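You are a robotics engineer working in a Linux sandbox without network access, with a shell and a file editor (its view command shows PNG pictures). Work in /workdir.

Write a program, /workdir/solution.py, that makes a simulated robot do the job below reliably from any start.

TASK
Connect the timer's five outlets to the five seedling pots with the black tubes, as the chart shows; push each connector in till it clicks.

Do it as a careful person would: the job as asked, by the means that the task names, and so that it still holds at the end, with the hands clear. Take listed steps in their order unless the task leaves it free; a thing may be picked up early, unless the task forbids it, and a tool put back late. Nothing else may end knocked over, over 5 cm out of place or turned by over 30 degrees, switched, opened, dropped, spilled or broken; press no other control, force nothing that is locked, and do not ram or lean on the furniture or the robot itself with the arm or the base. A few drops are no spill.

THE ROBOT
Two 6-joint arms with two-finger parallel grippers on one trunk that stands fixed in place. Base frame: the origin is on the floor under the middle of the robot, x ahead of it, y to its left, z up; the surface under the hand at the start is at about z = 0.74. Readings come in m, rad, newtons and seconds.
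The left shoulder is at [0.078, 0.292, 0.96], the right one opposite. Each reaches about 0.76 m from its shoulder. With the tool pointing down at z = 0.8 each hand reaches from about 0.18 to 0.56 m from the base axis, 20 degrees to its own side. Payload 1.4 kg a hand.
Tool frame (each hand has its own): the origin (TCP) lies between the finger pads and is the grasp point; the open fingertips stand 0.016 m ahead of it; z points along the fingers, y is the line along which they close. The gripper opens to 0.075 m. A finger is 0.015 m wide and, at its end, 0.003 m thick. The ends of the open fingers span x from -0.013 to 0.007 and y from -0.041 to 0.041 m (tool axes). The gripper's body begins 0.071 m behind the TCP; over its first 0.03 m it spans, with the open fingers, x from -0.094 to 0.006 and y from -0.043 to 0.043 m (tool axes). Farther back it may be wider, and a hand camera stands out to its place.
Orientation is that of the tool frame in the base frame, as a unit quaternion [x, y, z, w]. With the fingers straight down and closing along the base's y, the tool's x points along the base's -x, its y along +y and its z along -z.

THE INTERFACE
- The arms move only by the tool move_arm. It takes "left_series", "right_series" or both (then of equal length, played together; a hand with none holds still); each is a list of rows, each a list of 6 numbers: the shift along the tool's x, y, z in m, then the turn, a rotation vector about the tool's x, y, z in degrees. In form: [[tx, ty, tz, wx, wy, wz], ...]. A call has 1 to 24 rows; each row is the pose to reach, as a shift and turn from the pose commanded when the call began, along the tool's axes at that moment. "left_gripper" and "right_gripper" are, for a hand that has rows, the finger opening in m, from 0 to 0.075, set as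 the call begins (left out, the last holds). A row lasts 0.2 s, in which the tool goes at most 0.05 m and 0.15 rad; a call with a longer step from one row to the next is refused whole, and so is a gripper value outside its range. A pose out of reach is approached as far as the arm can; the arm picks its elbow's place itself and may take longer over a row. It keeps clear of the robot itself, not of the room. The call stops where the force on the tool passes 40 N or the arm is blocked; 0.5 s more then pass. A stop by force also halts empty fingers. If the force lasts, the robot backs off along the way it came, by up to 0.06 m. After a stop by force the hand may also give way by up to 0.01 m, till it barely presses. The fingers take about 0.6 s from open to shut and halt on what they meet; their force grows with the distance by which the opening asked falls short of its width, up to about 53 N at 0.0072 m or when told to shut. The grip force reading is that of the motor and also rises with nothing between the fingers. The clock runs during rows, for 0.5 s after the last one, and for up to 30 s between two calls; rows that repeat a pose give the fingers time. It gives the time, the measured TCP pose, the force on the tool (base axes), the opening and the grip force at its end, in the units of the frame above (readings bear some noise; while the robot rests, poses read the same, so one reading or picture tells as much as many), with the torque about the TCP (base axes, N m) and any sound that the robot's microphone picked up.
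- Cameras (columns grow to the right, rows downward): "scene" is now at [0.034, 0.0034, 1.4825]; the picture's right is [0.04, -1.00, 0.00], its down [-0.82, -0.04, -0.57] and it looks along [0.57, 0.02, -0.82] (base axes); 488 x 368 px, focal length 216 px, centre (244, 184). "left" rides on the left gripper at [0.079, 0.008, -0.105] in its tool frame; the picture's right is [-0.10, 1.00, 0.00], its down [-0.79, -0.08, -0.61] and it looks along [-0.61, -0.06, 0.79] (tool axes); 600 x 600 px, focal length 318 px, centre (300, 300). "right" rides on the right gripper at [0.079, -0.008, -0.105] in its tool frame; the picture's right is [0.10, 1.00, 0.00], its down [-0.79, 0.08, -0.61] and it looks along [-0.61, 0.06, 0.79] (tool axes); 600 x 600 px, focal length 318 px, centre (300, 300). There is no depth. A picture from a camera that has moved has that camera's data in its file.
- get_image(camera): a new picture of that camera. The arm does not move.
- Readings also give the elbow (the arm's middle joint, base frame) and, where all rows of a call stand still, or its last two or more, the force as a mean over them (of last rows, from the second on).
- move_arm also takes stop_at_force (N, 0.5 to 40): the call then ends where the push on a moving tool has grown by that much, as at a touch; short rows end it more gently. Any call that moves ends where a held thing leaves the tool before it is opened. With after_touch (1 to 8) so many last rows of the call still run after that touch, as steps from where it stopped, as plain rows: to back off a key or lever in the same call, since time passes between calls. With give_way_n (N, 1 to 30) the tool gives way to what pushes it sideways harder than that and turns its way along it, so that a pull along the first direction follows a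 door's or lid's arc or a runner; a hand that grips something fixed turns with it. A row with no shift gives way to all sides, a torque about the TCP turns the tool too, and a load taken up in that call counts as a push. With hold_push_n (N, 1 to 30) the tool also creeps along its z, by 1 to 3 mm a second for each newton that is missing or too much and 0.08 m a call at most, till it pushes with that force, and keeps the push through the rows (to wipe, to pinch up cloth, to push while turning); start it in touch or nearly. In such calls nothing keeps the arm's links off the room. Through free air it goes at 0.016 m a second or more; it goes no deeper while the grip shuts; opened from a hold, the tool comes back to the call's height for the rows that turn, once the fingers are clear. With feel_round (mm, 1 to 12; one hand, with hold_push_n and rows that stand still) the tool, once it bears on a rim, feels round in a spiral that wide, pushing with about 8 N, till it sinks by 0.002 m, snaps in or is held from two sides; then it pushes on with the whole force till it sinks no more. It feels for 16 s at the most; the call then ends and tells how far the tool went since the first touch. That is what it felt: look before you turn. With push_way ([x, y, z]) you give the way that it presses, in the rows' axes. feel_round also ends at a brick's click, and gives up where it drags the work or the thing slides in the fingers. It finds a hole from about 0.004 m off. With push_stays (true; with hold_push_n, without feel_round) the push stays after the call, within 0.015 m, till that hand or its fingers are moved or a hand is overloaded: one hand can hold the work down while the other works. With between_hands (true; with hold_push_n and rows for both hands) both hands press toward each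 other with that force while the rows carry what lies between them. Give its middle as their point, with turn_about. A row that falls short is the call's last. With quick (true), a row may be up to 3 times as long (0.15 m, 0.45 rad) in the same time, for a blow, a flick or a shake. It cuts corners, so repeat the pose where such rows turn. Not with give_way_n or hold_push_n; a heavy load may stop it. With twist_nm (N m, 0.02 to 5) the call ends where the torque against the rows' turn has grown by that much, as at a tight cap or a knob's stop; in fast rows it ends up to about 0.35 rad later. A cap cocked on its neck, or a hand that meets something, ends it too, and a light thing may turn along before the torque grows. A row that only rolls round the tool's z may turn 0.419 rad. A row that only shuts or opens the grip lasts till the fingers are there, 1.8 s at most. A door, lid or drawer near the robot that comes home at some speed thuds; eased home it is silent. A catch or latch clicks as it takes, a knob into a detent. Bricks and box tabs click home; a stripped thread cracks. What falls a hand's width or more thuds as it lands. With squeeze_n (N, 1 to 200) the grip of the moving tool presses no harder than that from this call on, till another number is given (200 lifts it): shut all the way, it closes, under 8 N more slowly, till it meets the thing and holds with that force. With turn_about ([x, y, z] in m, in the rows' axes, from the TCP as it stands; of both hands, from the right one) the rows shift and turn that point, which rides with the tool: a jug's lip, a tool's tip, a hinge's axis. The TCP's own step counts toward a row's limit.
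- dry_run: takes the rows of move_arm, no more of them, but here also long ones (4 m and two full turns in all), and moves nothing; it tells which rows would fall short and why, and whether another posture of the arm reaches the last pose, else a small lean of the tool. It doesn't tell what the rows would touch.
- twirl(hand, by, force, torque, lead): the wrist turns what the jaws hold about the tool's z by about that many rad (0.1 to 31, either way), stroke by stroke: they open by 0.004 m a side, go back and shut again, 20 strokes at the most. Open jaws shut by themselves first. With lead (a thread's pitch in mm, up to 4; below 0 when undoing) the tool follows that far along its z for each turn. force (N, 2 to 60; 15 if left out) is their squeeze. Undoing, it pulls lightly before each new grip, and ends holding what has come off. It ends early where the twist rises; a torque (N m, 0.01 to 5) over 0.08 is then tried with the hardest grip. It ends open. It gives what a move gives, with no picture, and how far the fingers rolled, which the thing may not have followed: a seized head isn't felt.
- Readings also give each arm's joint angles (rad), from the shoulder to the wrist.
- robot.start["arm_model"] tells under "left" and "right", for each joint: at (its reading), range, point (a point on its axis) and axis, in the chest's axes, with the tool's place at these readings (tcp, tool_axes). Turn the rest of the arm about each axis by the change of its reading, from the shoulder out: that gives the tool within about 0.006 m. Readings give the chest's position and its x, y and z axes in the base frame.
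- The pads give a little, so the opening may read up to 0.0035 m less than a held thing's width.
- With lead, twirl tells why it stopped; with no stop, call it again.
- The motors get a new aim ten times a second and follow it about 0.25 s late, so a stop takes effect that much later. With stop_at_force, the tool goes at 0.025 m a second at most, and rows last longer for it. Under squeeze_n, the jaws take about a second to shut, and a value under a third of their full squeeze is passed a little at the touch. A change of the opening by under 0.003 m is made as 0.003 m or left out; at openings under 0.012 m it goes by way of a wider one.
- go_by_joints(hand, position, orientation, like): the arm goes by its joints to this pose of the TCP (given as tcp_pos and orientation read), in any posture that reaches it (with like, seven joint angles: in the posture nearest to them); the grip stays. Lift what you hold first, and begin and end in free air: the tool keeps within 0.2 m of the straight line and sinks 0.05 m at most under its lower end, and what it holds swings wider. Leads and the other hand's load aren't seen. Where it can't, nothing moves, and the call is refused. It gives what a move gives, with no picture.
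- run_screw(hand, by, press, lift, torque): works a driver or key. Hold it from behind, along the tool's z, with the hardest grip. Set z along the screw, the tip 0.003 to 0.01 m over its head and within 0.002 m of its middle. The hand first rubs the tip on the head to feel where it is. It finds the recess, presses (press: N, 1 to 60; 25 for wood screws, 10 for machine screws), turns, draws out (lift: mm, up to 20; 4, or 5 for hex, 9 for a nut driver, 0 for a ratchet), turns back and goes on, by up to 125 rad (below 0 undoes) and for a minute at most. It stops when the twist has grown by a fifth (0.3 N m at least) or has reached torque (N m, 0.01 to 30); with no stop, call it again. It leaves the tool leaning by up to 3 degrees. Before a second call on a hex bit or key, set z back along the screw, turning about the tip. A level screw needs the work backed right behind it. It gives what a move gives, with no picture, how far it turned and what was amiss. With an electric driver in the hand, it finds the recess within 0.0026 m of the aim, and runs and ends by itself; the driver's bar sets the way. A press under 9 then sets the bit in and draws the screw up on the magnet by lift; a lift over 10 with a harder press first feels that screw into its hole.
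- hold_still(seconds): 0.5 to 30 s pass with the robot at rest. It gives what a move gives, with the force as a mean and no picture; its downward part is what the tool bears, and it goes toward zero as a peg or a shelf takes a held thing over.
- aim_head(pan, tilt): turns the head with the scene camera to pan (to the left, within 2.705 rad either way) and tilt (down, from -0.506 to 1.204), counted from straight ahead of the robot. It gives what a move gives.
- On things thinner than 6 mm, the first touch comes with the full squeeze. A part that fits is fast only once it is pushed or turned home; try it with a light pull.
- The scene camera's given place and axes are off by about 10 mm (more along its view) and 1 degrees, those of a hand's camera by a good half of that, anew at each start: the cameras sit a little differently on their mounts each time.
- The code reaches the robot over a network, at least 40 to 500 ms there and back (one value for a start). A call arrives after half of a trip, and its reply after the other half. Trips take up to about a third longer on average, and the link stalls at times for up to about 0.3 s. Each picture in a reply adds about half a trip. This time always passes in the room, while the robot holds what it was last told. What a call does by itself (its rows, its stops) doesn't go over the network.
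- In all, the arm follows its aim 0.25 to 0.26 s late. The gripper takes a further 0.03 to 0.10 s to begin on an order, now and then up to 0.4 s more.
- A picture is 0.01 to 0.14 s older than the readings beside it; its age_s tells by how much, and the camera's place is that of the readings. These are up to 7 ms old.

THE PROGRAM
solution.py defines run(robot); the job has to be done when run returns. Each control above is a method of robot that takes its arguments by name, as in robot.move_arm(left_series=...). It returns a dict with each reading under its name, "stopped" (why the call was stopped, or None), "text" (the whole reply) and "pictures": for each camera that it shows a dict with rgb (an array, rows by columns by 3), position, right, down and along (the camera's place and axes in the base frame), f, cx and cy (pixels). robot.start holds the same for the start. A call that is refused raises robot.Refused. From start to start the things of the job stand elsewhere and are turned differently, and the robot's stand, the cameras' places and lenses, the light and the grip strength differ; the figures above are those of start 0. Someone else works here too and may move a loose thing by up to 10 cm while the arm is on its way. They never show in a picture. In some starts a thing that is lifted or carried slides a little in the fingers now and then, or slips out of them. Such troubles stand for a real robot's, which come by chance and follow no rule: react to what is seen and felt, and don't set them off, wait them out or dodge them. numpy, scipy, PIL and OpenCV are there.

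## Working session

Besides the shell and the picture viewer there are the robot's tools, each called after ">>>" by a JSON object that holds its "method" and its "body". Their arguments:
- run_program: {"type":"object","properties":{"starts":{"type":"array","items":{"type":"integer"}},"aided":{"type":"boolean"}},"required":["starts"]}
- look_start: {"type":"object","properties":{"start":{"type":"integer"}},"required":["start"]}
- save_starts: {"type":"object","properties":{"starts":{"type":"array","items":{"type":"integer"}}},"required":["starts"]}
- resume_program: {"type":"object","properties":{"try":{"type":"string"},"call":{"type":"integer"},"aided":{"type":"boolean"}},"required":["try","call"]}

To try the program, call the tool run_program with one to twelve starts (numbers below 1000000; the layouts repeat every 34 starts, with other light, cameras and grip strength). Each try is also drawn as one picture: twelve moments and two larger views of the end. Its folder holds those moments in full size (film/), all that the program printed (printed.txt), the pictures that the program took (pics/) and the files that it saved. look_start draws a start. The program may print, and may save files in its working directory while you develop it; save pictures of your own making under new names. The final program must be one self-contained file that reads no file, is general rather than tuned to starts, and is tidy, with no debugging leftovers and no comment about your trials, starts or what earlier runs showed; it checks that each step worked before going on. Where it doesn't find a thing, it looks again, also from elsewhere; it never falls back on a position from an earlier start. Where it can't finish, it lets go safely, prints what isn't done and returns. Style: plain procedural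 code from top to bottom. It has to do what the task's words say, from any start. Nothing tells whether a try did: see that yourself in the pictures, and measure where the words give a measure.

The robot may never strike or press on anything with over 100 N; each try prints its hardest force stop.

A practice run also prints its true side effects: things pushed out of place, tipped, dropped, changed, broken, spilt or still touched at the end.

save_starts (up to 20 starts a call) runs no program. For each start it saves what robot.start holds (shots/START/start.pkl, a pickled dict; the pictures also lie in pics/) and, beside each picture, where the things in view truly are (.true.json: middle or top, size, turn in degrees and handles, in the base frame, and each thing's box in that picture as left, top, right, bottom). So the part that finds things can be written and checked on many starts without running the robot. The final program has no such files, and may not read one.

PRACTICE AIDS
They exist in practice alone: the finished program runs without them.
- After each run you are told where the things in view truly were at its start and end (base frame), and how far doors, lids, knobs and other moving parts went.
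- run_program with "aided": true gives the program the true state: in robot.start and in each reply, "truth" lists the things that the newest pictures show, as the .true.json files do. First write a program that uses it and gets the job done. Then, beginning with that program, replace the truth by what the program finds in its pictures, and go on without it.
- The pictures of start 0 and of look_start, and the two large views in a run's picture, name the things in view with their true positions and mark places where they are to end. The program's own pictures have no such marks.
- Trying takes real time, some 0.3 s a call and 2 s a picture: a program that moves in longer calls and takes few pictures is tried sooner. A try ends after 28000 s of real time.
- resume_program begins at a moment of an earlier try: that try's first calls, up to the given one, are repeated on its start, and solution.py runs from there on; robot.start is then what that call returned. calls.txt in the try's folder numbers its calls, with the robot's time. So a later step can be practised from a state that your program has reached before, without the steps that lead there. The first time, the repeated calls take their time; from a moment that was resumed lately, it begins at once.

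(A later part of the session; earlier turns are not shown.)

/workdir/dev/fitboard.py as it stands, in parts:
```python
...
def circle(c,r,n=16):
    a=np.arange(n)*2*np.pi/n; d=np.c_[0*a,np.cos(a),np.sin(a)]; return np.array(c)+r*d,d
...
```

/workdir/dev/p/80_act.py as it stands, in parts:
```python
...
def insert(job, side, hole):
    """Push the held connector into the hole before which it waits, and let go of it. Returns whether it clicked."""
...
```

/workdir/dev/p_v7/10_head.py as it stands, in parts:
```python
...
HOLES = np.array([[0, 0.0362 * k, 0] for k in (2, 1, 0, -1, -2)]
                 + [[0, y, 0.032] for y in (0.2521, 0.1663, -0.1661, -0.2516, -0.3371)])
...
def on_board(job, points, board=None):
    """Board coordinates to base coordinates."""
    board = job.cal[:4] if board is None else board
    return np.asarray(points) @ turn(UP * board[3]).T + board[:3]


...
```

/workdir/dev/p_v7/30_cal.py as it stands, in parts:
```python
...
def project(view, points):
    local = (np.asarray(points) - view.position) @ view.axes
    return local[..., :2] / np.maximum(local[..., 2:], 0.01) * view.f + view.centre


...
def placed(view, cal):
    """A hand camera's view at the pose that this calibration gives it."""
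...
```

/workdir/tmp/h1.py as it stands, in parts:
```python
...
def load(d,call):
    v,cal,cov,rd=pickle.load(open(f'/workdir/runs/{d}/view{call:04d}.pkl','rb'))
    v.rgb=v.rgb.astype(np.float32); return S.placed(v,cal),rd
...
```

```bash
cd /workdir && cat dev/p/90_main.py dev/p/60_setup.py
```

```text
# ---------------------------------------------------------------- the job

def lay_line(job, side, lines, lift_out=draw_out):
    """Draw the held tube out, lay it afresh on top of the others, and plug the held end into the outlet of one of these lines."""
    line = next((line for line in lines if line.side == side), None)
    outlet, way = (line.outlet, line.way) if line else (2, OUTWARD[side])
    spot = choose_landing(job, side, outlet, way)
    note('LAND', side, outlet, describe(job, spot), mm(from_board(job, spot.foot)[1]), bool(line))  #D
    if lift_out(job, side) and pay_out(job, side, spot.foot, outlet) and line and insert(job, side, outlet):
        line.expected, line.strangers, line.patience = spot, job.free, 5
    elif holding(job, side):
        lay_down(job, side, 'right' if way > 0 else 'left', spot.centre, 0.58, 0.68)


def start_line(job, lines):
    """Begin one of these lines with a loose tube. Returns whether there was a connector to try."""
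    connector, grasp = choose_end(job, lines)
    if connector is not None and take(job, connector, grasp):
        hold = job.holds[grasp.side]
        if hold.tip is not None and grasp.side == nearer_hand(hold.lying):
            lay_line(job, grasp.side, lines, hoist if connector.lone else draw_out)
        else:
            lay_aside(job, grasp.side)
    return connector is not None


def finish_line(job, line):
    """Plug the loose end of a line's tube into its socket. Returns whether there was a connector to try."""
    mate, taker = likeliest_mate(job, line), hand_for(job, line.socket, line.way)
    grasp = mate and (find_grasp(job, mate, [taker], FIRM_GRASPS) or find_grasp(job, mate, SIDES, ANY_GRASPS))
    line.patience -= 1 if grasp else 2
    if not grasp or not take(job, mate, grasp):
        return bool(grasp)
    side = grasp.side
    if side == taker and job.holds[side].tip is not None:
        if tethered(job, side, line.outlet, line.way):
            line.strangers = job.free
            if carry(job, side, line.socket) and insert(job, side, line.socket):
                return True
        elif holding(job, side):
            lay_aside(job, side)
            line.strangers, line.patience = line.strangers + [job.loose], line.patience - 2
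            return True
    if holding(job, side):
        lay_down(job, side, taker, on_board(job, HOLES[line.outlet] - 0.13 * FORWARD), 0.38, 0.41)
    line.expected = job.loose
    return True


def restart_line(job, line):
    """The loose end of a line's tube is lost or can't be used: pull the other end out, and lay the tube afresh."""
    hole = line.outlet if line.outlet in job.plugged else line.socket
    side = hand_for(job, hole, line.way)
    if unplug(job, side, hole):
        lay_line(job, side, [line])
    elif holding(job, side):
        lay_aside(job, side)
    return hole not in job.plugged or line.patience > 0


def plugged_ends(job, line):
    return len(job.plugged & {line.outlet, line.socket})


def connect_all(job):
    """Look, take the next step, and look again, till all lines are seen to be plugged in at both ends."""
    fruitless = 0
    for _ in range(45):
        survey(job, fruitless)
        begun = [line for line in job.lines if plugged_ends(job, line) == 1]
        waiting = [line for line in job.lines if plugged_ends(job, line) == 0]
        if not begun and not waiting:
            return
        if job.reading['time_s'] > MAXTIME: raise GiveUp('time')  #D
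        if begun and begun[0].outlet in FORCE: FORCE.remove(begun[0].outlet); begun[0].patience = 0  #D
        if begun:
            acted = finish_line(job, begun[0]) if begun[0].patience > 0 else restart_line(job, begun[0])
        else:
            acted = start_line(job, waiting)
        fruitless = 0 if acted else fruitless + 1
        if fruitless > 4:
            raise GiveUp('no further connector could be found and grasped')
    raise GiveUp('too many attempts have failed')


def run(robot):
    job = new_job(robot)
    try:
        move(job, {side: parking(job, side) for side in SIDES}, WIDE)
        job.cal[:4] = find_board(job)
        views = []
        for side in SIDES:
            views += calibrate_hand(job, side)
            move(job, {side: parking(job, side)})
        job.lines = plan_lines(job, read_chart(job, views))
        note('LINES', [(l.outlet, l.socket, l.side) for l in job.lines], job.cal[:4])  #D
        connect_all(job)
        print('All five outlets are connected as the chart shows.')
    except (GiveUp, robot.Refused) as reason:
        done = {line.outlet for line in job.lines if plugged_ends(job, line) == 2}
        print('Not connected: outlet', ', '.join(str(k + 1) for k in range(5) if k not in done), '-', reason)
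        for side in list(job.holds):
            lay_aside(job, side)
    except Exception:  #D
        note(traceback.format_exc()); print(traceback.format_exc()[-600:])  #D
    print('plugged', len(job.plugged), 'time', job.reading['time_s'])  #D
    move(job, {side: parking(job, side) for side in SIDES}, WIDE)
MAXTIME = 2200; FORCE = set()  #D
# ---------------------------------------------------------------- getting to know the place

def look_from(job, side, place, yaw, tilt, least=3):
    """Take a picture with the hand at a place given as (x, y from outlet 3, height over the floor)."""
    position = np.r_[on_board(job, [place[0], place[1], 0])[:2], place[2]]
    move(job, {side: transit(job, side, position, tool_axes(yaw, tilt), 0.0)}, WIDE, rest=1)
    return register(job, take_picture(job, side), least)


def calibrate_hand(job, side):
    """Look at the board from several sides, and begin afresh from other places if the views don't agree. Returns the views."""
    out, prior = OUTWARD[side], (job.cal, job.cov)
    for shift in (0.0, -0.03, 0.02):
        (job.cal, job.cov), views = prior, []
        for x, y, z, yaw, tilt in ((-0.16, 0.13, 0.92, 0, 25), (-0.12, 0.0, 0.87, -10, 36), (-0.12, 0.14, 0.87, 35, 30),
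                                   (-0.11, 0.25, 0.86, -15, 36), (-0.08, 0.08, 1.04, -10, 55)):
            least = 3 if any(view.holes for view in views) else 5
            views.append(look_from(job, side, (x + shift, (y + shift) * out, z - shift), yaw * out, tilt, least))
        if sum(len(view.holes) >= 4 for view in views) >= 3 and calibrate_mount(job, views):
            return views
    raise GiveUp('the %s camera could not be calibrated on the board' % side)


def overhead(job, side, look):
    """The way to one of the places from which a hand looks down on its half of the table."""
    x, y, z = ((-0.23, 0.24, 1.02), (-0.26, 0.38, 1.0), (-0.19, 0.15, 1.05), (-0.28, 0.26, 1.07))[look % 4]
    position = on_board(job, [x, y * OUTWARD[side], 0])
    return transit(job, side, np.array([max(position[0], 0.23), position[1], z]), tool_axes(0, 12), 0.92)


def new_job(robot):
    return SimpleNamespace(
        robot=robot, reading=robot.start, heard='', arms={side: new_arm(robot.start, side) for side in SIDES},
        calls=0,  #D
        cal=np.zeros(4 + 2 * len(ARM_SPREAD)), cov=np.diag(np.r_[BOARD_SPREAD, ARM_SPREAD, ARM_SPREAD] ** 2),
        lines=[], plugged=set(), above={}, free=[], holds={}, loose=None, tried=[])
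```

```bash
cd /workdir && cp -r dev/p dev/p_v8 && ls runs | tail -20 && grep -n -E "INSERT|touch|stroke|push|held|ASTRAY" runs/037_start69/log.txt | sed -n 1,140p | cut -c1-150
```

```text
034_start60
035_start58
036_start58
036_start60
036_start62
036_start63
036_start64
036_start66
037_start101
037_start68
037_start69
037_start70
037_start75
037_start80
037_start82
037_start87
037_start90
037_start93
037_start94
037_start95
59:   held ahead 1.3 aside -2.0 above -0.6 score 0.63 call 38
79:   held ahead -0.2 aside 0.2 above -3.0 score 0.67 call 54
82:INSERT left 0 t 129.6 call 60
86:   held ahead -0.2 aside 0.4 above -2.2 score 0.68 call 62
90:   held ahead -0.2 aside 0.2 above -2.2 score 0.67 call 64
91:   touch [0.6 0.8 1.4] level 3.6
92:   stroke [0.7 6.9] drag 0.8 side 0.0 -> [0.5 0.8 2.9]
93:   stroke [0.7 0.3] drag 1.9 side -0.0 -> [0.6 0.9 1.5]
94:   stroke [0.7 6.9] drag 2.2 side -0.0 -> [1.4 0.3 2.8]
96:   push 16 [ 7. -1.  0.] snap 0.012 True
173:   held ahead 0.3 aside -0.2 above -0.6 score 0.68 call 126
194:INSERT left 0 t 321.4 call 151
198:   held ahead -1.2 aside 0.6 above -1.8 score 0.66 call 153
199:   touch [-0.4  0.5  1.5] level 1.4
200:   stroke [ 0.7 -1.9] drag 0.8 side 0.0 -> [-0.2  0.9 -1. ]
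201:   stroke [0.7 4.7] drag 1.0 side -0.0 -> [0.2 0.9 0.7]
202:   stroke [ 0.7 -1.9] drag 2.1 side -0.0 -> [-0.7  2.2 -5.7]
203:   stroke [2.3 4.7] drag 1.1 side -0.2 -> [-0.1  1.   0.2]
204:   stroke [ 3.4 -1.9] drag 2.3 side -0.1 -> [-0.4  1.1 -3.6]
205:   stroke [2.  4.7] drag 1.8 side 0.2 -> [ 0.5  1.1 -0.3]
206:   stroke [ 0.  -1.9] drag 2.6 side 0.3 -> [-1.1  3.4 -6.3]
207:   stroke [-1.4  4.7] drag 1.4 side -0.1 -> [-0.9  0.7  1.4]
208:   stroke [-2.8 -1.9] drag 2.3 side -0.3 -> [-1.2 -1.5 -3.2]
209:   stroke [-2.   4.7] drag 2.0 side -0.5 -> [ 0.1 -1.   1. ]
210:   stroke [-0.3 -1.9] drag 2.6 side -0.6 -> [-0.8 -0.1 -5.6]
211:   stroke [1.2 4.7] drag 1.6 side -0.6 -> [0.4 0.4 0.5]
215:   held ahead -1.2 aside 0.4 above -1.6 score 0.67 call 172
216:   touch [-0.2  2.2  5.7] level 3.9
217:   stroke [0.7 0.6] drag 0.8 side 0.0 -> [-0.6  2.2  4.4]
218:   stroke [0.7 7.2] drag 1.8 side -0.2 -> [-0.1  1.7  6.3]
219:   stroke [0.7 0.6] drag 2.1 side -0.3 -> [-0.5  2.  -1.2]
220:   stroke [2.3 7.2] drag 1.6 side -0.5 -> [0.  0.4 6.2]
221:   stroke [3.4 0.6] drag 1.9 side -0.2 -> [-0.7  1.7  0.3]
222:   stroke [2.  7.2] drag 1.8 side -0.0 -> [0.1 1.5 6.6]
223:   stroke [0.  0.6] drag 2.0 side 0.0 -> [-1.1  2.8 -1.6]
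224:   stroke [-1.4  7.2] drag 1.4 side -0.3 -> [-0.5  1.3  4. ]
225:   stroke [-2.8  0.6] drag 2.3 side -0.6 -> [-1.4 -2.  -1.9]
226:   stroke [-2.   7.2] drag 1.6 side -0.7 -> [-0.5 -1.   2. ]
227:   stroke [-0.3  0.6] drag 2.6 side -0.8 -> [-0.4 -0.5 -1.8]
228:   stroke [1.2 7.2] drag 1.9 side -0.8 -> [0.1 0.1 2.8]
232:   held ahead -1.2 aside 1.0 above -1.2 score 0.68 call 191
236:   held ahead -1.2 aside 0.6 above -1.0 score 0.69 call 193
237:   touch [0.  1.  1.3] level 1.3
238:   stroke [0.7 4.6] drag 0.8 side 0.0 -> [0.  0.8 3. ]
239:   stroke [ 0.7 -2. ] drag 1.2 side -0.0 -> [ 0.9  0.9 -1. ]
240:   stroke [0.7 4.6] drag 1.5 side -0.0 -> [ 1.8  0.6 -0.1]
241:   stroke [ 2.3 -2. ] drag 2.6 side -0.0 -> [ 1.6  1.2 -1.4]
243:   push 16 [ 7.9 -0.7  0.9] snap 0.0109 True
263:   held ahead -0.7 aside -0.2 above -0.6 score 0.68 call 217
266:INSERT right 7 t 479.2 call 220
270:   held ahead -0.7 aside 0.0 above -1.0 score 0.66 call 222
271:   touch [ 1.7 -0.2  3.5] level 0.8
272:   stroke [-0.7 -2.5] drag 0.8 side 0.0 -> [ 3.5 -0.9  1. ]
273:   stroke [-0.7  4.1] drag 1.7 side 0.0 -> [ 3.5 -1.1  1.9]
274:   stroke [-0.7 -2.5] drag 2.3 side 0.1 -> [ 3.3 -1.3  0.6]
276:   push 16 [ 8.4 -0.1  0.6] snap 0.0111 True
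296:   held ahead 0.4 aside -1.0 above -0.0 score 0.66 call 245
299:INSERT left 3 t 546.6 call 250
303:   held ahead 0.4 aside -0.6 above 0.2 score 0.61 call 252
307:   held ahead 0.4 aside -0.4 above -0.0 score 0.63 call 254
308:   touch [-2.2 -0.3  2.7] level 4.4
309:   stroke [0.7 7.7] drag 0.8 side 0.0 -> [-1.4 -0.8  3.9]
310:   stroke [0.7 1.1] drag 1.8 side 0.2 -> [-1.7 -0.   2.4]
311:   stroke [0.7 7.7] drag 2.2 side 0.3 -> [-0.6 -0.3  3.9]
312:   stroke [2.3 1.1] drag 2.6 side 0.4 -> [-1.4  0.3  2. ]
314:   push 16 [ 7.8 -1.   1.1] snap 0.0124 True
334:   call 277 t 599.8 ['stopped in row 3 (left hand): the held thing left the tool; the commanded pose is now the measured one']
355:   held ahead -3.2 aside -0.6 above -4.2 score 0.6 call 291
375:   held ahead -0.8 aside 0.2 above -1.4 score 0.64 call 307
378:INSERT left 6 t 664.0 call 310
382:   held ahead -0.8 aside 0.0 above -1.0 score 0.66 call 312
383:   touch [1.1 0.5 1. ] level 1.0
384:   stroke [ 0.7 -2.3] drag 0.8 side 0.0 -> [2.3 0.9 1.2]
385:   stroke [0.7 4.3] drag 1.7 side -0.0 -> [2.4 0.1 2.4]
386:   stroke [ 0.7 -2.3] drag 2.3 side 0.1 -> [1.9 0.8 0.7]
388:   push 16 [ 7.9 -1.1  0.7] snap 0.0124 True
448:   held ahead -0.7 aside -0.8 above -1.6 score 0.65 call 365
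451:INSERT left 1 t 792.5 call 369
455:   held ahead -0.7 aside -0.2 above -1.2 score 0.62 call 371
459:   held ahead -0.7 aside -0.4 above -1.4 score 0.65 call 373
460:   touch [-0.6 -0.   2.1] level 4.0
461:   stroke [0.7 7.3] drag 0.8 side 0.0 -> [-0.2 -0.4  3.5]
462:   stroke [0.7 0.7] drag 1.8 side 0.1 -> [0.5 0.  2.5]
463:   stroke [0.7 7.3] drag 2.3 side 0.2 -> [ 0.8 -0.3  3.7]
465:   push 16 [ 7.8  0.1 -0.4] snap 0.0118 True
489:INSERT left 3 t 869.8 call 405
493:   held ahead -0.7 aside -0.2 above -1.4 score 0.72 call 407
497:   held ahead -0.7 aside -0.6 above -1.4 score 0.74 call 409
498:   touch [0.7 0.  3.4] level 3.6
499:   stroke [0.7 6.9] drag 0.8 side 0.0 -> [ 1.  -0.3  5.2]
500:   stroke [0.7 0.3] drag 1.2 side 0.1 -> [0.6 0.  1.2]
501:   stroke [0.7 6.9] drag 1.5 side 0.2 -> [1.1 0.4 4.7]
502:   stroke [2.3 0.3] drag 2.1 side 0.2 -> [0.6 0.8 3.6]
503:   stroke [3.4 6.9] drag 2.6 side 0.4 -> [1.5 0.9 8.1]
504:   stroke [2.  0.3] drag 2.3 side 0.7 -> [ 0.5  7.6 -4.6]
505:   stroke [0.  6.9] drag 0.9 side 0.0 -> [0.8 5.6 1.5]
506:   stroke [-1.4  0.3] drag 2.4 side -0.6 -> [-0.9  0.7 -1.8]
507:   stroke [-2.8  6.9] drag 1.8 side -0.9 -> [ 1.  -2.9  7.4]
508:   stroke [-2.   0.3] drag 1.7 side -0.9 -> [ 0.6 -4.6  1.3]
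509:   stroke [-0.3  6.9] drag 2.0 side -0.6 -> [ 1.3 -5.2  7. ]
510:   stroke [1.2 0.3] drag 2.0 side 0.0 -> [ 1.3  1.4 -3. ]
514:   held ahead -0.7 aside -0.2 above -1.4 score 0.68 call 428
518:   held ahead -0.7 aside -0.4 above -1.4 score 0.71 call 430
519:   touch [0.3 1.6 1.2] level 1.2
520:   stroke [0.7 4.5] drag 0.8 side 0.0 -> [0.6 1.2 3.4]
521:   stroke [ 0.7 -2.1] drag 1.1 side -0.1 -> [0.3 1.4 1. ]
522:   stroke [0.7 4.5] drag 1.9 side -0.1 -> [0.8 0.6 5.8]
523:   stroke [ 2.3 -2.1] drag 1.6 side -0.1 -> [0.6 1.2 3.8]
524:   stroke [3.4 4.5] drag 2.6 side 0.0 -> [1.3 0.8 8. ]
525:   stroke [ 2.  -2.1] drag 1.6 side 0.3 -> [0.4 1.7 3.7]
526:   stroke [0.  4.5] drag 2.6 side 0.4 -> [1.1 1.3 6.7]
527:   push 16 [-0.3 -0.1 -1.5]  0.0123 True
548:   held ahead 0.1 aside -0.2 above -1.2 score 0.61 call 460
551:INSERT left 5 t 1005.1 call 463
555:   held ahead 0.1 aside -0.2 above -1.0 score 0.67 call 465
559:   held ahead 0.1 aside 0.4 above -0.2 score 0.68 call 467
560:   touch [0.9 0.4 1.8] level 3.6
561:   stroke [0.7 6.9] drag 0.8 side 0.0 -> [0.9 0.2 2.7]
562:   stroke [0.7 0.3] drag 1.9 side 0.1 -> [1.5 0.2 1.5]
563:   stroke [0.7 6.9] drag 2.3 side 0.1 -> [1.7 0.2 3.2]
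565:   push 16 [ 8.4 -1.3 -1.3] snap 0.0124 True
584:   held ahead -2.3 aside 0.6 above -7.8 score 0.65 call 490
604:   held ahead -0.5 aside -0.4 above -0.8 score 0.6 call 506
607:INSERT left 3 t 1103.1 call 511
611:   held ahead -0.5 aside -0.2 above -0.4 score 0.65 call 513
615:   held ahead -0.5 aside -0.2 above -0.6 score 0.67 call 515
616:   touch [0.4 0.1 3.7] level 3.7
617:   stroke [0.7 7. ] drag 0.8 side 0.0 -> [ 0.6 -0.2  4.8]
618:   stroke [0.7 0.4] drag 1.4 side 0.1 -> [2.2 0.3 1.4]
619:   stroke [0.7 7. ] drag 1.7 side 0.2 -> [2.3 0.2 2.5]
620:   stroke [2.3 0.4] drag 2.6 side 0.2 -> [2.  0.7 1. ]
622:   push 16 [ 8.3 -0.3  1. ] snap 0.0124 True
642:   held ahead -4.7 aside 0.0 above -0.0 score 0.67 call 539
645:INSERT left 6 t 1167.3 call 542
649:   held ahead -4.7 aside -0.2 above 0.2 score 0.7 call 544
650:   touch [1.1 1.2 2.3] level 1.0
651:   stroke [ 0.7 -2.3] drag 0.8 side 0.0 -> [ 1.9 -0.1  2.1]
652:   stroke [0.7 4.3] drag 2.0 side 0.1 -> [2.5 1.  3.5]
653:   stroke [ 0.7 -2.3] drag 2.2 side 0.1 -> [1.7 0.7 1.8]
655:   push 16 [ 7.7 -0.9  0.9] snap 0.0109 True
```

```bash
cd /workdir && cat tmp/sk.py; cat dev/sm.py; cat dev/build.py
```

```text
import re,glob,sys,numpy as np
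def seeks(pat):
    out=[]
    for f in sorted(glob.glob('/workdir/runs/%s/log.txt'%pat)):
        for l in open(f):
            n=[float(x) for x in re.findall(r'-?\d+\.?\d*',l)]
            if l.startswith('INSERT'): who=f.split('/')[-2][1:3]+'_'+f.split('start')[1].split('/')[0]+' '+l.split()[1][0]+l.split()[2]
            if l.startswith('   touch'): out.append(dict(who=who,touch=n[:3],level=n[3],s=[],push=[],ok=False))
            if l.startswith('   stroke'): out[-1]['s'].append(n)
            if l.startswith('   push'): out[-1]['push'].append(n[1]); out[-1]['ok']|='snap' in l
    return out
if __name__=='__main__':
    A=seeks(sys.argv[1]); print(len(A),'seeks',sum(a['ok'] for a in A),'ok')
    for a in A:
        if not a['ok']: print(a['who'],'L%.0f'%a['level'],'%.0f,%.0f,%.0f |'%tuple(a['touch']),' '.join('%.1f,%.0f,%.0f'%tuple(s[4:7])+('*' if s[2]>2.2 else '') for s in a['s']),a['push'] or '')
    ok=[a for a in A if a['ok']]
    for side in 'lr':
        z=np.array([[a['s'][-1][5],(a['s'][-1][6]+a['s'][-2][6])/2+0.3*a['touch'][0],a['s'][-1][4]-a['touch'][0],a['touch'][0]] for a in ok if a['who'].split()[1][0]==side])
        print(side,len(z),'y,z,dx,touch pct',np.percentile(z,[2,10,50,90,98],axis=0).round(1).T.tolist())
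import sys,re,glob
def summary(d,full=False):
    out=[];line=''
    for l in open(d+'/log.txt'):
        l=re.sub(r'np\.float\d+|array|namespace','',l.rstrip()); s=re.sub(r'\s+',' ',l.strip())
        if l.startswith('LINES'): out.append(s)
        elif l.startswith('SURVEY'):
            if line: out.append(line)
            m=re.match(r'SURVEY (\d+) t ([\d.]+) plugged (set\(\)|\{.*?\}) (.*)',s)
            n=len(re.findall(r'\d+',m[3])); line='t%d f%s p%d%s'%(float(m[2]),m[1],n,'!' if int(m[1])+n!=10 else '')
            if full: out.append('      '+m[4].replace("'",'').replace(' 0 y',' y').replace(' -0 y',' y'))
        elif l.startswith('PICK'):
            m=re.match(r'PICK (\(.*?\)) (\w+) (\S+) (\S+) (\S+) call (\d+)',s)
            line+=' #%s %s%s'%(m[6],m[2][0].upper(),re.sub(r' -?0 y',' y',m[1]))+('' if (m[3],m[4],m[5])==('0','36.0','0') else '[%s %d %s]'%(m[3],float(m[4]),m[5]))
        elif s.startswith('hover'): line+=' h' if 'None' not in s else ' NOHOVER'
        elif s.startswith('grip'): line+=' g%.1f'%(1000*float(s.split()[1]))
        elif s.startswith('held'):
            w=s.split(); a,y,z,sc=float(w[2]),float(w[4]),float(w[6]),float(w[8]); ok=sc>0.45 and abs(y)<1.9 and -4.1<z<4.5 and abs(a)<6
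            line+='' if ok else ' UNFIT(%s %s %s %s)'%(a,y,z,sc)
        elif l.startswith('LAND'): line+=' land'+re.sub(r' -?0 y.*?\)',')',s.split(None,2)[2]).replace(' True','')
        elif l.startswith('INSERT'): line+=' IN%s'%s.split()[2]
        elif s.startswith('touch'): line+=' s'
        elif s.startswith('stroke'): line+='.'
        elif s.startswith('push'): line+='P'+('!' if 'snap' in s else '')
        elif s.startswith('TETHER'): line+=' T%d'%float(s.split()[1])
        elif s.startswith('lay down'): line+=' lay'+re.sub(r' -?0 y',' y',s[12:]).replace(' c0.00','')
        elif s.startswith('pull'): line+=' pull'+s.split()[1]
        elif l.startswith('CHART'): pass
        elif s.startswith('LOST'): line+=' LOST'
        elif s.startswith('ASTRAY'): line+=' ASTRAY'
        elif s.startswith('mate') and full: line+=' '+s.replace("'",'').replace(' 0 y',' y').replace(' -0 y',' y')
        elif s.startswith('call'):
            t=s.split('[',1)[1]
            if 'snap' in t and t.count("', '")==0: continue
            k=[w for w in ('pop','thud','body','out of reach','force','left the tool','blocked','slid') if w in t]
            line+=' <%s:%s>'%(s.split()[1],','.join(k) or t[:60])
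        elif not l.startswith('   ') and not l.startswith('board'): line+=' | '+s[:150]
        elif re.match(r'[A-Z]{4}',s): line+=' '+s[:100]
    return [re.sub(r" -?1 y", " y", x).replace(" y75 c0.00","").replace(" y-75 c0.00","") for x in out+[line]]
if __name__=='__main__':
    full='-f' in sys.argv
    for a in sys.argv[1:]:
        for d in sorted(glob.glob('/workdir/runs/%s'%(a if '_' in a else a+'_*'))):
            print('==',d.split('/')[-1]); print('\n'.join(summary(d,full)))
import sys,glob,re
def source(final=False,extra=None):
    parts=sorted(glob.glob('/workdir/dev/p/[0-9]*.py'))
    s=''.join(open(p).read() for p in parts)
    if final: s=''.join(l for l in s.splitlines(True) if not l.rstrip().endswith('#D'))
    if extra: s+='\n\n'+open(extra).read()
    return s
def load():
    import types
    m=types.ModuleType('sol'); exec(compile(source(),'sol','exec'),m.__dict__); return m
if __name__=='__main__':
    a=sys.argv[1:]
    s=source('final' in a,next((x for x in a if x.endswith('.py')),None)); compile(s,'solution.py','exec')
    open('/workdir/solution.py','w').write(s); print(len(s.splitlines()),'lines')
```

```bash
cd /workdir && python3 tmp/sk.py '03[67]_*' | cut -c1-260; python3 dev/sm.py 037_start69 | cut -c1-220
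```

```text
208 seeks 185 ok
36_63 l2 L2 -1,-0,-0 | -0.8,-0,1 -1.3,3,-6 -0.7,3,-1 -1.3,3,-6 -0.3,3,1 -2.0,2,-6* -0.5,2,1 -2.0,-2,-6 -1.1,-2,1 -1.4,-3,-5 -0.7,-3,-1 -1.6,1,-7* 
36_63 r4 L1 2,2,5 | 1.5,3,4 2.4,3,10* 
36_63 r4 L3 2,1,8 | 1.5,0,4 2.0,2,16 
37_101 r8 L1 2,-1,4 | 2.0,-1,3 3.0,-1,6* [-0.2]
37_68 r2 L4 -1,0,5 | -0.8,-2,-1 -0.2,-2,1 -0.2,-2,-2 -0.3,-2,5 -0.9,-6,-6 
37_69 l0 L1 -0,0,2 | -0.2,1,-1 0.2,1,1 -0.7,2,-6 -0.1,1,0 -0.4,1,-4* 0.5,1,-0 -1.1,3,-6* -0.9,1,1 -1.2,-2,-3* 0.1,-1,1 -0.8,-0,-6* 0.4,0,0 
37_69 l0 L4 -0,2,6 | -0.6,2,4 -0.1,2,6 -0.5,2,-1 0.0,0,6 -0.7,2,0 0.1,2,7 -1.1,3,-2 -0.5,1,4 -1.4,-2,-2* -0.5,-1,2 -0.4,-0,-2* 0.1,0,3 
37_69 l3 L4 1,0,3 | 1.0,-0,5 0.6,0,1 1.1,0,5 0.6,1,4 1.5,1,8* 0.5,8,-5* 0.8,6,2 -0.9,1,-2* 1.0,-3,7 0.6,-5,1 1.3,-5,7 1.3,1,-3 
37_69 l3 L1 0,2,1 | 0.6,1,3 0.3,1,1 0.8,1,6 0.6,1,4 1.3,1,8* 0.4,2,4 1.1,1,7* [-0.3]
37_69 r2 L0 3,1,6 | 3.1,2,2 3.8,2,7 2.9,-2,-0 3.7,-2,6 3.0,-4,2 3.8,-3,8* 2.9,-4,1 3.6,2,12* 
37_69 r2 L3 3,2,9 | 3.3,1,5 3.8,2,12 3.2,-1,5 3.4,-1,11 3.2,-6,3 3.4,-5,9 3.0,-4,5 3.6,2,15* 
37_69 r2 L-2 3,1,3 | 2.7,1,2 3.7,1,6* 2.8,-2,-2 3.4,-3,3* 2.5,-3,1 3.4,-2,6* 2.6,-2,1 3.2,2,9* 
37_69 r2 L0 3,1,5 | 3.0,0,2 3.5,1,8 2.9,-2,1 3.5,-2,6 2.7,-3,2 3.5,-3,8* 2.7,-5,-1 3.4,1,9 2.8,3,3 3.4,4,9* 2.6,2,1 3.6,3,6 
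37_69 r2 L0 3,0,3 | 4.1,0,4 3.9,0,5* [4.2, 4.7, 6.0]
37_75 r8 L2 -1,-1,0 | -0.0,-0,3 -0.6,-1,1 0.5,0,3 -0.8,-1,0* 0.8,-1,3* -1.4,-2,0* 0.7,-1,3* -1.2,0,-0* 0.8,1,3* -1.1,0,-0* 0.8,0,3* -0.6,-0,0* 
37_80 r8 L3 3,-1,5 | 2.8,-2,3 3.5,-2,7 2.3,-3,1 3.5,-2,7 2.7,-3,1 3.5,-2,8 2.4,-2,2 3.7,0,9 2.3,3,1 3.5,4,8 2.5,2,2 3.9,2,9 
37_82 r2 L4 -1,2,8 | -1.5,1,3 -1.1,1,9 -2.0,-2,5 -1.1,-2,9 -1.8,-7,0 -1.3,-4,11 -1.6,-2,8 -1.0,4,20* 
37_87 r9 L3 2,-2,4 | 2.0,-2,2 2.6,-2,7 2.1,-0,1 2.7,-0,6 2.0,-4,1 3.0,-2,7 2.0,-0,-1 2.7,0,7 3.0,2,1 3.2,2,6 3.9,0,3 4.4,2,6* [4.0, 4.2, -0.9]
37_87 r9 L0 3,-3,4 | 2.8,-3,-2 3.3,-3,4 2.9,-1,-1 3.5,-0,5 4.6,1,3 4.7,0,5* [3.7, 4.2, 2.9]
37_90 l3 L4 1,-0,7 | 0.8,0,4 1.2,-0,15 
37_90 r0 L3 3,-0,8 | 2.8,-1,4 3.4,-1,8 2.4,-2,3 3.7,-1,9 2.7,-3,2 3.5,-2,7 3.3,-3,0 4.1,-2,6 3.9,-2,3 [4.4, 4.8, 5.5]
37_90 r0 L-2 2,0,1 | 2.3,-0,-2 3.2,0,4 2.4,-3,-5 2.8,-2,-1 2.2,-4,-7 2.9,-3,-1 2.3,-2,-4 3.0,1,4 2.3,3,-2 2.9,5,4 2.2,2,-4 3.1,2,2 
37_93 r0 L1 0,2,6 | 0.0,0,0 0.8,1,11 
l 95 y,z,dx,touch pct [[-0.9, -0.2, 1.0, 1.5, 1.6], [-0.8, 0.2, 1.6, 2.9, 3.6], [-0.1, 0.4, 1.3, 2.7, 3.0], [-3.5, -1.6, 0.4, 1.8, 2.8]]
r 90 y,z,dx,touch pct [[-2.3, -1.8, -1.0, 0.1, 1.2], [-0.4, 0.2, 1.5, 2.9, 4.4], [-0.1, 0.1, 1.3, 2.7, 3.1], [-2.5, -0.7, 1.6, 3.0, 3.9]]
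== 037_start69
LINES [(0, 7, 'left'), (3, 6, 'left'), (1, 5, 'left'), (2, 8, 'right'), (4, 9, 'right')] [0.5165 0.0422 0.7753 0.0017]
t50 f10 p0 #28 L(-229 217 y98 c0.03)[-15 36 0] h g12.9 UNFIT(1.3 -2.0 -0.6 0.63) lay(-117 222 y78)
t81 f10 p0 #44 L(-37 211 y84 c0.11)[0 36 -10] h g12.3 land0 (-140 -308) -307.6 IN0 s...P!
t160 f9 p1 #77 R(-123 -278 y-53 c0.26) h g0.0
t184 f9 p1 #90 R(-115 -275 y-58 c0.41)[-15 36 0] h g0.0
t210 f9 p1 #103 R(-112 -274 y-59 c0.20)[15 36 0] h g0.0
t235 f9 p1 #116 R(-91 -256 y-62 c0.13) h g12.4 T528 lay(-122 -361 y-94)
t270 f9 p1 | UNPLUG left 0 call 134 g12.1 pull10 <144:pop> pull16 land0 (-140 -308) -327.6 IN0 s............ s............ s....P!
t448 f9 p1 #207 R(-126 -338 y-74 c0.10) h g11.8 T500 IN7 s...P!
t506 f8 p2 #235 L(-156 180 y93 c0.07)[-15 36 0] h g12.5 land3 (-125 344) 383.8 IN3 s....P!
t581 f7 p3 #268 L(-141 297 y59 c0.78) h g9.1 <277:left the tool> LOST
t605 f7 p3 #281 L(-134 298 y58 c0.54)[-15 36 0] h g12.1 UNFIT(-3.2 -0.6 -4.2 0.6) lay(-143 344 y92)
t634 f7 p3 #297 L(-139 345 y74 c0.06) h g12.5 T501 IN6 s...P!
t691 f6 p4 #325 R(-24 -385 y-90 c0.10)[180 36 -14] h g12.0 lay(-116 -389 y-100)
t721 f6 p4 #340 L(-31 112 y86 c0.02)[0 12 -14] h g12.0 lay(-95 177 y96)
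t752 f6 p4 #355 L(-76 172 y92 c0.17)[0 36 10] h g12.0 land1 (-155 416) 456.2 <366:pop> IN1 s...P! CLOSE 6 0.14
t827 f6 p4 | UNPLUG left 3 call 388 g12.4 pull10 <399:pop> pull16 land3 (-140 344) 383.8 IN3 s............ s.......P lay(-121 -236 y-88)
t973 f7 p3 #450 L(-165 467 y98 c0.10) h g12.4 T499 IN5 s...P!
t1034 f6 p4 #480 L(-102 486 y74 c0.25) h g12.5 UNFIT(-2.3 0.6 -7.8 0.65) lay(-140 467 y94)
t1065 f6 p4 #496 L(-111 416 y51 c0.03) h g12.4 land3 (-110 344) 343.8 IN3 s....P!
t1137 f5 p5 #529 L(-125 265 y36 c0.23) h g11.4 T503 IN6 s...P!
t1195 f4 p6 #557 R(-226 9 y-87 c0.09)[180 36 0] h g12.4 lay(-129 -45 y-80)
t1225 f4 p6 #572 R(-121 -228 y-26 c0.11) h g11.7 land2 (-140 -380) -380.0 IN2 s........ s........ s........ s............ lay(-120 200 y88)
t1432 f4 p6 #658 R(-147 -260 y-98 c0.14)[15 36 0] h g12.6 land2 (-140 -380) -380.0 IN2 s..PPP ASTRAY ASTRAY UNFIT(2.3 -0.6 -5.4 0.7) lay(-88 117 y84) ASTRAY
t1524 f4 p6 #699 R(-149 -329 y-70 c0.05) h g12.4 land2 (-110 -380) -380.0 IN2 UNFIT(1.2 0.0 -4.4 0.68) lay(-130 200 y92)
t1586 f4 p6 #727 L(-142 444 y81 c0.06) h g12.4 land2 (-110 380) 420.0 False lay(-91 -180 y-88)
t1640 f4 p6 #749 R(-96 -189 y-86 c0.50)[15 36 0] h h g11.1 UNFIT(0.7 2.0 9.0 0.67) lay(-77 -289 y-88)
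t1672 f4 p6 #767 R(-85 -266 y-81 c0.07)[15 36 0] h g12.5 UNFIT(-0.1 -2.0 -0.0 0.55) lay(-91 -329 y-90)
t1701 f4 p6 #783 R(-97 -326 y-77 c0.11) h g12.4 land2 (-140 -380) -380.0 IN2 s...P!
t1768 f3 p7 #813 R(-122 -371 y-60 c0.05) h g12.4 T500 IN8 s...P!
t1825 f2 p8 #841 R(-158 -236 y-57 c0.11) h g11.0 land4 (-155 -372) -372.4 IN4 s......P!
t1900 f1 p9 #873 R(-151 -329 y-70 c0.04)[-15 36 0] h g11.1 UNFIT(-1.3 -0.6 7.4 0.59) lay(-152 -392 y-94)
t1931 f1 p9 #889 R(-151 -395 y-71 c0.06) h g12.4 T499 IN9 s...P!
t1988 f0 p10
```

```bash
cd /workdir && cat > tmp/looks.py <<'E'
import glob,sys,collections
C=collections.Counter()
for f in sorted(glob.glob('/workdir/runs/03[3-7]_*/log.txt')):
    cur=None
    for l in open(f):
        if l.startswith('INSERT'): cur=[l.split()[1][0]+('o' if int(l.split()[2])<5 else 's'),'']
        elif cur and l.startswith('   held'): cur[1]+='h'
        elif cur and l.startswith('   touch'): cur[1]+='s'
        elif cur and l.startswith('   push') and 'snap' in l and not cur[1].endswith('!'): cur[1]+='!'
        elif cur and l.startswith('SURVEY'): C[tuple(cur)]+=1; cur=None
for k,v in sorted(C.items()): print(k,v)
E
python3 tmp/looks.py; cat dev/p/30_cal.py
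```

```text
('lo', 'h') 5
('lo', 'hhhhs!') 1
('lo', 'hhs!') 8
('lo', 'hhshhs') 1
('lo', 'hhshs!') 1
('lo', 'hs!') 65
('lo', 'hshs!') 1
('lo', 'hshshhs!') 1
('ls', 'hhs!') 4
('ls', 'hs!') 45
('ro', 'h') 1
('ro', 'hhh') 1
('ro', 'hhhh') 1
('ro', 'hhhhs') 1
('ro', 'hhhhs!') 1
('ro', 'hhs!') 9
('ro', 'hhshh') 2
('ro', 'hhshs!') 1
('ro', 'hhshshs!') 1
('ro', 'hs!') 33
('ro', 'hshh') 1
('ro', 'hshshs!') 1
('ro', 'hshshshs') 1
('rs', 'hhs!') 8
('rs', 'hhshhs') 1
('rs', 'hhshs!') 1
('rs', 'hs!') 61
('rs', 'hshs!') 2
('rs', 'hshshs!') 1
# ---------------------------------------------------------------- pictures and calibration

def project(view, points):
    local = (np.asarray(points) - view.position) @ view.axes
    return local[..., :2] / np.maximum(local[..., 2:], 0.01) * view.f + view.centre


def rectify(view, image, origin, down, across, shape):
    """Resample a picture on a plane: row i and column j lie at origin + i * down + j * across."""
    i, j = np.indices(shape)[..., None]
    pixels = project(view, origin + i * down + j * across).astype(np.float32)
    return cv2.remap(image, pixels[..., 0], pixels[..., 1], cv2.INTER_LINEAR)


def new_view(picture):
    return SimpleNamespace(
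        rgb=np.asarray(picture['rgb'], np.float32), f=picture['f'], centre=np.array([picture['cx'], picture['cy']]) - 0.5,
        position=np.array(picture['position']), axes=np.c_[picture['right'], picture['down'], picture['along']])


def placed(view, cal):
    """A hand camera's view at the pose that this calibration gives it."""
    c = cal[view.arm.part]
    tcp, tool, _ = calibrated(view.arm, cal, view.q)
    return SimpleNamespace(**{**vars(view), 'tcp': tcp + tool @ view.fine, 'tool': tool,
                              'position': tcp + tool @ (view.mount + c[MOUNT_SHIFT]),
                              'axes': tool @ turn(c[MOUNT_TURN]) @ view.mount_axes})


def take_picture(job, side):
    reply = job.robot.get_image(camera=side)
    view = new_view(reply['pictures'][side])
    job.calls += 1  #D
    view.truth = reply.get('truth'); view.call = job.calls; view.opening = job.reading[side + '_opening']  #D
    view.arm, view.q = job.arms[side], joints(job, side)
    tcp, tool, _ = kinematics(view.arm, view.q)
    view.mount, view.mount_axes = (view.position - tcp) @ tool, tool.T @ view.axes
    view.fine = (job.reading[side + '_tcp_pos'] - tcp) @ tool
    if LOG: pickle.dump((SimpleNamespace(**{**vars(view), 'rgb': view.rgb.astype(np.uint8)}), job.cal, job.cov, {k: v for k, v in job.reading.items() if k not in ('pictures', 'truth', 'text')}), open('view%04d.pkl' % job.calls, 'wb'))  #D
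    return view


def slopes(predict, cal, arm):
    value = predict(cal).ravel()
    jacobian = np.zeros((len(value), len(cal)))
    for k in [*range(4), *range(len(cal))[arm.part]]:
        jacobian[:, k] = (predict(cal + 1e-5 * np.eye(len(cal))[k]).ravel() - value) / 1e-5
    return value, jacobian


def absorb(job, arm, predict, measured, noise):
    """Iterated Kalman update of the calibration with measured pixels."""
    cal = job.cal
    for _ in range(3):
        value, jacobian = slopes(predict, cal, arm)
        gain = np.linalg.solve(jacobian @ job.cov @ jacobian.T + noise ** 2 * np.eye(len(value)), jacobian @ job.cov).T
        cal = job.cal + gain @ (np.ravel(measured) - value + jacobian @ (cal - job.cal))
    cov = job.cov - gain @ jacobian @ job.cov
    job.cal, job.cov = cal, (cov + cov.T) / 2
    note('   absorbed', len(value) // 2, 'points, rms px', np.sqrt(np.mean((predict(cal).ravel() - np.ravel(measured)) ** 2)).round(2), 'local', mm(cal[arm.part][LOCAL]))  #D


def find_dots(job, view):
    """Pixels of dark dots in a light surround, of the holes' size, on the plane of the board's face."""
    step = 0.0005
    origin = on_board(job, [0, 0.42, 0.16])
    down, across = -UP * step, (on_board(job, -LEFT) - on_board(job, 0 * LEFT)) * step
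    face = cv2.GaussianBlur(rectify(view, view.rgb[..., 0] + view.rgb[..., 2], origin, down, across, (640, 1840)), (0, 0), 1.2)
    i, j = np.indices((25, 25)) - 12
    radius = np.hypot(i, j)
    ring = cv2.erode(face, (np.abs(radius - 11) < 0.8).astype(np.uint8))
    core = cv2.filter2D(face, -1, (radius < 4) / np.sum(radius < 4))
    contrast = (ring - core) / (ring + core + 20)
    dots = []
    for row, column in np.argwhere((contrast > 0.07) & (contrast == cv2.dilate(contrast, np.ones((15, 15))))):
        spot = np.array([column, row], float)
        for _ in range(4):
            patch = cv2.getRectSubPix(face, (25, 25), tuple(spot))
            weight = np.clip(0.8 * ring[row, column] + 0.2 * core[row, column] - patch, 0, None) * (radius < 10.5) + 1e-9
            spot += np.array([np.sum(weight * j), np.sum(weight * i)]) / weight.sum()
        dots.append(project(view, origin + spot[1] * down + spot[0] * across))
    return np.array(dots).reshape(-1, 2)


def match_dots(expected, spread, dots, candidates):
    """The likeliest pairing of holes with dots: each single pair is tried and extended greedily."""
    def likelihoods(mean, cov, pairs):
        scores = np.full((len(HOLES), len(dots)), -np.inf)
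        for h in set(candidates) - set(pairs):
            block = cov[2 * h:2 * h + 2, 2 * h:2 * h + 2]
            miss = dots - mean[2 * h:2 * h + 2]
            distance = np.sum(miss @ np.linalg.inv(block) * miss, axis=1)
            scores[h] = np.where(distance < 20, 8 - 0.5 * distance - 0.5 * np.log(np.linalg.det(block)), -np.inf)
        scores[:, list(pairs.values())] = -np.inf
        return scores

    best, best_total = {}, 3.0
    for h, d in np.argwhere(np.isfinite(likelihoods(expected, spread, {}))):
        mean, cov, pairs, total = expected, spread, {}, 0.0
        scores = likelihoods(mean, cov, pairs)
        while not pairs or scores[h, d] > 0:
            total, pairs[h], rows = total + scores[h, d], d, slice(2 * h, 2 * h + 2)
            gain = cov[:, rows] @ np.linalg.inv(cov[rows, rows])
            mean, cov = mean + gain @ (dots[d] - mean[rows]), cov - gain @ cov[rows]
            scores = likelihoods(mean, cov, pairs)
            h, d = np.unravel_index(scores.argmax(), scores.shape)
        if total > best_total:
            best, best_total = pairs, total
    return best


def register(job, view, least=1):
    """Refine the calibration on the free holes that a picture shows. Returns the placed view, with their pixels."""
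    local = np.arange(len(job.cal))[view.arm.part][LOCAL]
    job.cal, job.cov = job.cal.copy(), job.cov.copy()
    job.cal[local], job.cov[local], job.cov[:, local] = 0, 0, 0
    job.cov[local, local] = ARM_SPREAD[LOCAL] ** 2 * (9 if abs(view.q[1:4].sum() - WRIST_HANGS) < 0.12 else 1)

    def predict(cal):
        return project(placed(view, cal), on_board(job, HOLES, cal[:4]))

    expected, jacobian = slopes(predict, job.cal, view.arm)
    candidates = [h for h in range(len(HOLES)) if h not in job.plugged and np.abs(expected[2 * h:2 * h + 2] - 300).max() < 380]
    dots = find_dots(job, placed(view, job.cal))
    pairs = match_dots(expected, jacobian @ job.cov @ jacobian.T + np.eye(len(expected)), dots, candidates)
    note('   holes', view.arm.side, 'call', view.call, sorted(map(int, pairs)), 'of', len(dots), 'dots')  #D
    pairs = pairs if len(pairs) >= least else {}
    if pairs:
        absorb(job, view.arm, lambda cal: predict(cal)[list(pairs)], dots[list(pairs.values())], 0.4)
    view = placed(view, job.cal)
    view.holes = {h: dots[d] for h, d in pairs.items()}
    return view


def find_fingertips(views):
    """Pixels of the two open fingertips: the gripper is what stays dark in all of a hand's pictures."""
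    light = np.max([cv2.GaussianBlur(view.rgb.max(2), (0, 0), 0.6) for view in views], axis=0)
    level = 0.5 * (np.median(light[480:580, 240:360]) + np.percentile(light[160:300, 130:470], 30))
    dark = cv2.resize(light, None, fx=4, fy=4, interpolation=cv2.INTER_CUBIC) < level
    labels = cv2.connectedComponents(cv2.morphologyEx(dark.astype(np.uint8), cv2.MORPH_OPEN, np.ones((7, 7))))[1]
    gripper = labels == np.bincount(labels[1900:2300, 960:1440].ravel())[1:].argmax() + 1
    tips = []
    for columns in (slice(0, 1200), slice(1200, 2400)):
        rows, across = np.nonzero(gripper[:, columns])
        end = rows < rows.min() + 10
        tips.append([(across[end].mean() + columns.start + 0.5) / 4 - 0.5, rows.min() / 4 - 0.5])
    return np.array(tips)


def calibrate_mount(job, views):
    tips = FINGERTIP + np.outer([-0.5, 0.5], LEFT) * (job.reading[views[0].arm.side + '_opening'] + 0.0032)

    def predict(cal):
        view = placed(views[-1], cal)
        return project(view, view.tcp + tips @ view.tool.T)

    found = find_fingertips(views)
    note('   tips', found.ravel(), predict(job.cal).ravel())  #D
    if np.abs(found - predict(job.cal)).max() > 110 or abs(np.diff(found - predict(job.cal), axis=0)[0, 1]) > 8:
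        return False
    absorb(job, views[0].arm, predict, found, 0.5)
    return True


def find_board(job):
    """The rough place of outlet 3, from the green timer in the head camera's picture."""
    for pan, tilt in ((0.0, 0.95), (0.4, 0.85), (-0.4, 0.85), (0.0, 0.7)):
        job.reading = job.robot.aim_head(pan=pan, tilt=tilt)
        view = new_view(job.robot.get_image(camera='scene')['pictures']['scene'])
        job.calls += 2  #D
        origin, step = np.array([0.85, 0.6, TABLE_Z + 0.06]), 0.004
        top = rectify(view, view.rgb, origin, -FORWARD * step, -LEFT * step, (160, 300))
        green = np.clip(((top[..., 1] - top[..., [0, 2]].max(2)) / (top.sum(2) + 30) - 0.04) / 0.05, 0, 1)
        score = cv2.blur(green, (48, 22)) - 1.3 * (cv2.blur(green, (72, 36)) - 0.407 * cv2.blur(green, (48, 22)))
        row, column = np.unravel_index(score.argmax(), score.shape)
        note('board score', score.max(), origin[0] - row * step - 0.02, origin[1] - column * step)  #D
        if score.max() > 0.4:
            return np.array([origin[0] - row * step - 0.02, origin[1] - column * step, TABLE_Z + OUTLET_HEIGHT, 0.0])
    raise GiveUp('the timer was not found')
```

```bash
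cd /workdir && cat > tmp/hid.py <<'E'
import glob,sys,pickle,re,os,numpy as np,cv2
sys.path.insert(0,'dev'); import build; m=build.load()
from types import SimpleNamespace
out=[]
for f in sorted(glob.glob('/workdir/runs/03[67]_*/log.txt')):
    cur=None
    for l in open(f):
        if l.startswith('INSERT'): cur=(l.split()[1],int(l.split()[2])); k=0
        elif l.startswith('SURVEY'): cur=None
        elif cur and l.startswith('   holes'):
            call=int(l.split()[3]); hs=eval(l[l.index('['):l.index(']')+1]); k+=1
            if cur[1] not in hs: out.append((os.path.dirname(f),call,cur,k))
print(len(out))
tiles=[]
for d,call,cur,k in out[:30]:
    v,cal,cov,rd=pickle.load(open(d+'/view%04d.pkl'%call,'rb'))
    job=SimpleNamespace(cal=cal); pv=m.placed(v,cal)
    p=m.project(pv,m.on_board(job,m.HOLES[cur[1]]))
    im=np.ascontiguousarray(v.rgb); cv2.circle(im,tuple(map(int,p)),12,(255,0,0),1)
    c=im[90:250,200:400].copy(); cv2.putText(c,'%s %s%d #%d'%(d.split('start')[1],cur[0][0],cur[1],k),(2,12),0,0.45,(255,255,0),1)
    tiles.append(c)
while len(tiles)%6: tiles.append(0*tiles[0])
cv2.imwrite('tmp/a.png',np.vstack([np.hstack(tiles[i:i+6]) for i in range(0,len(tiles),6)])[...,::-1])
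E
python3 tmp/hid.py
```

```text
420
```

View /workdir/tmp/a.png

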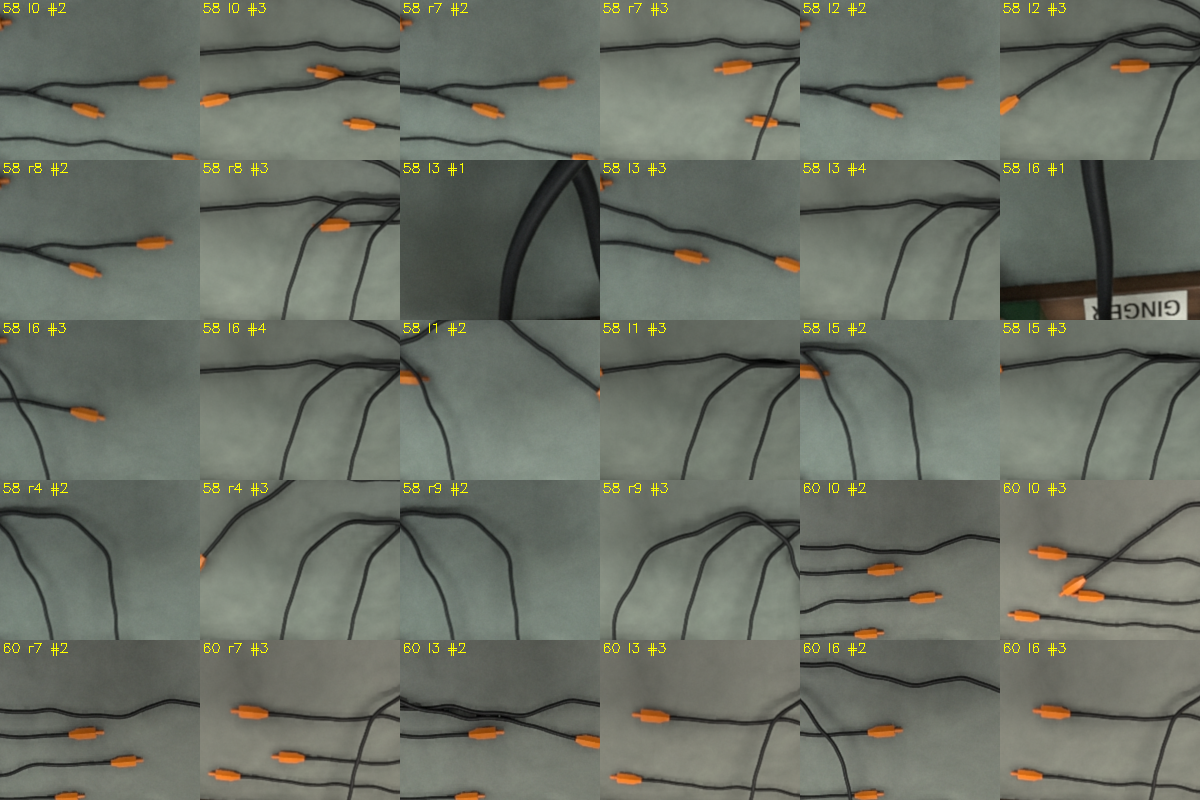

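```bash
cd /workdir && python3 - <<'E'
s=open('tmp/hid.py').read()
s=s.replace("            if cur[1] not in hs: out.append((os.path.dirname(f),call,cur,k))\n","        elif cur and l.startswith('   held') and cur[1] not in hs: out.append((os.path.dirname(f),call,cur,k))\n")
s=s.replace("c=im[90:250,200:400].copy()","c=im[230:430,200:400].copy()")
open('tmp/hid.py','w').write(s)
E
python3 tmp/hid.py
```

```text
45
```

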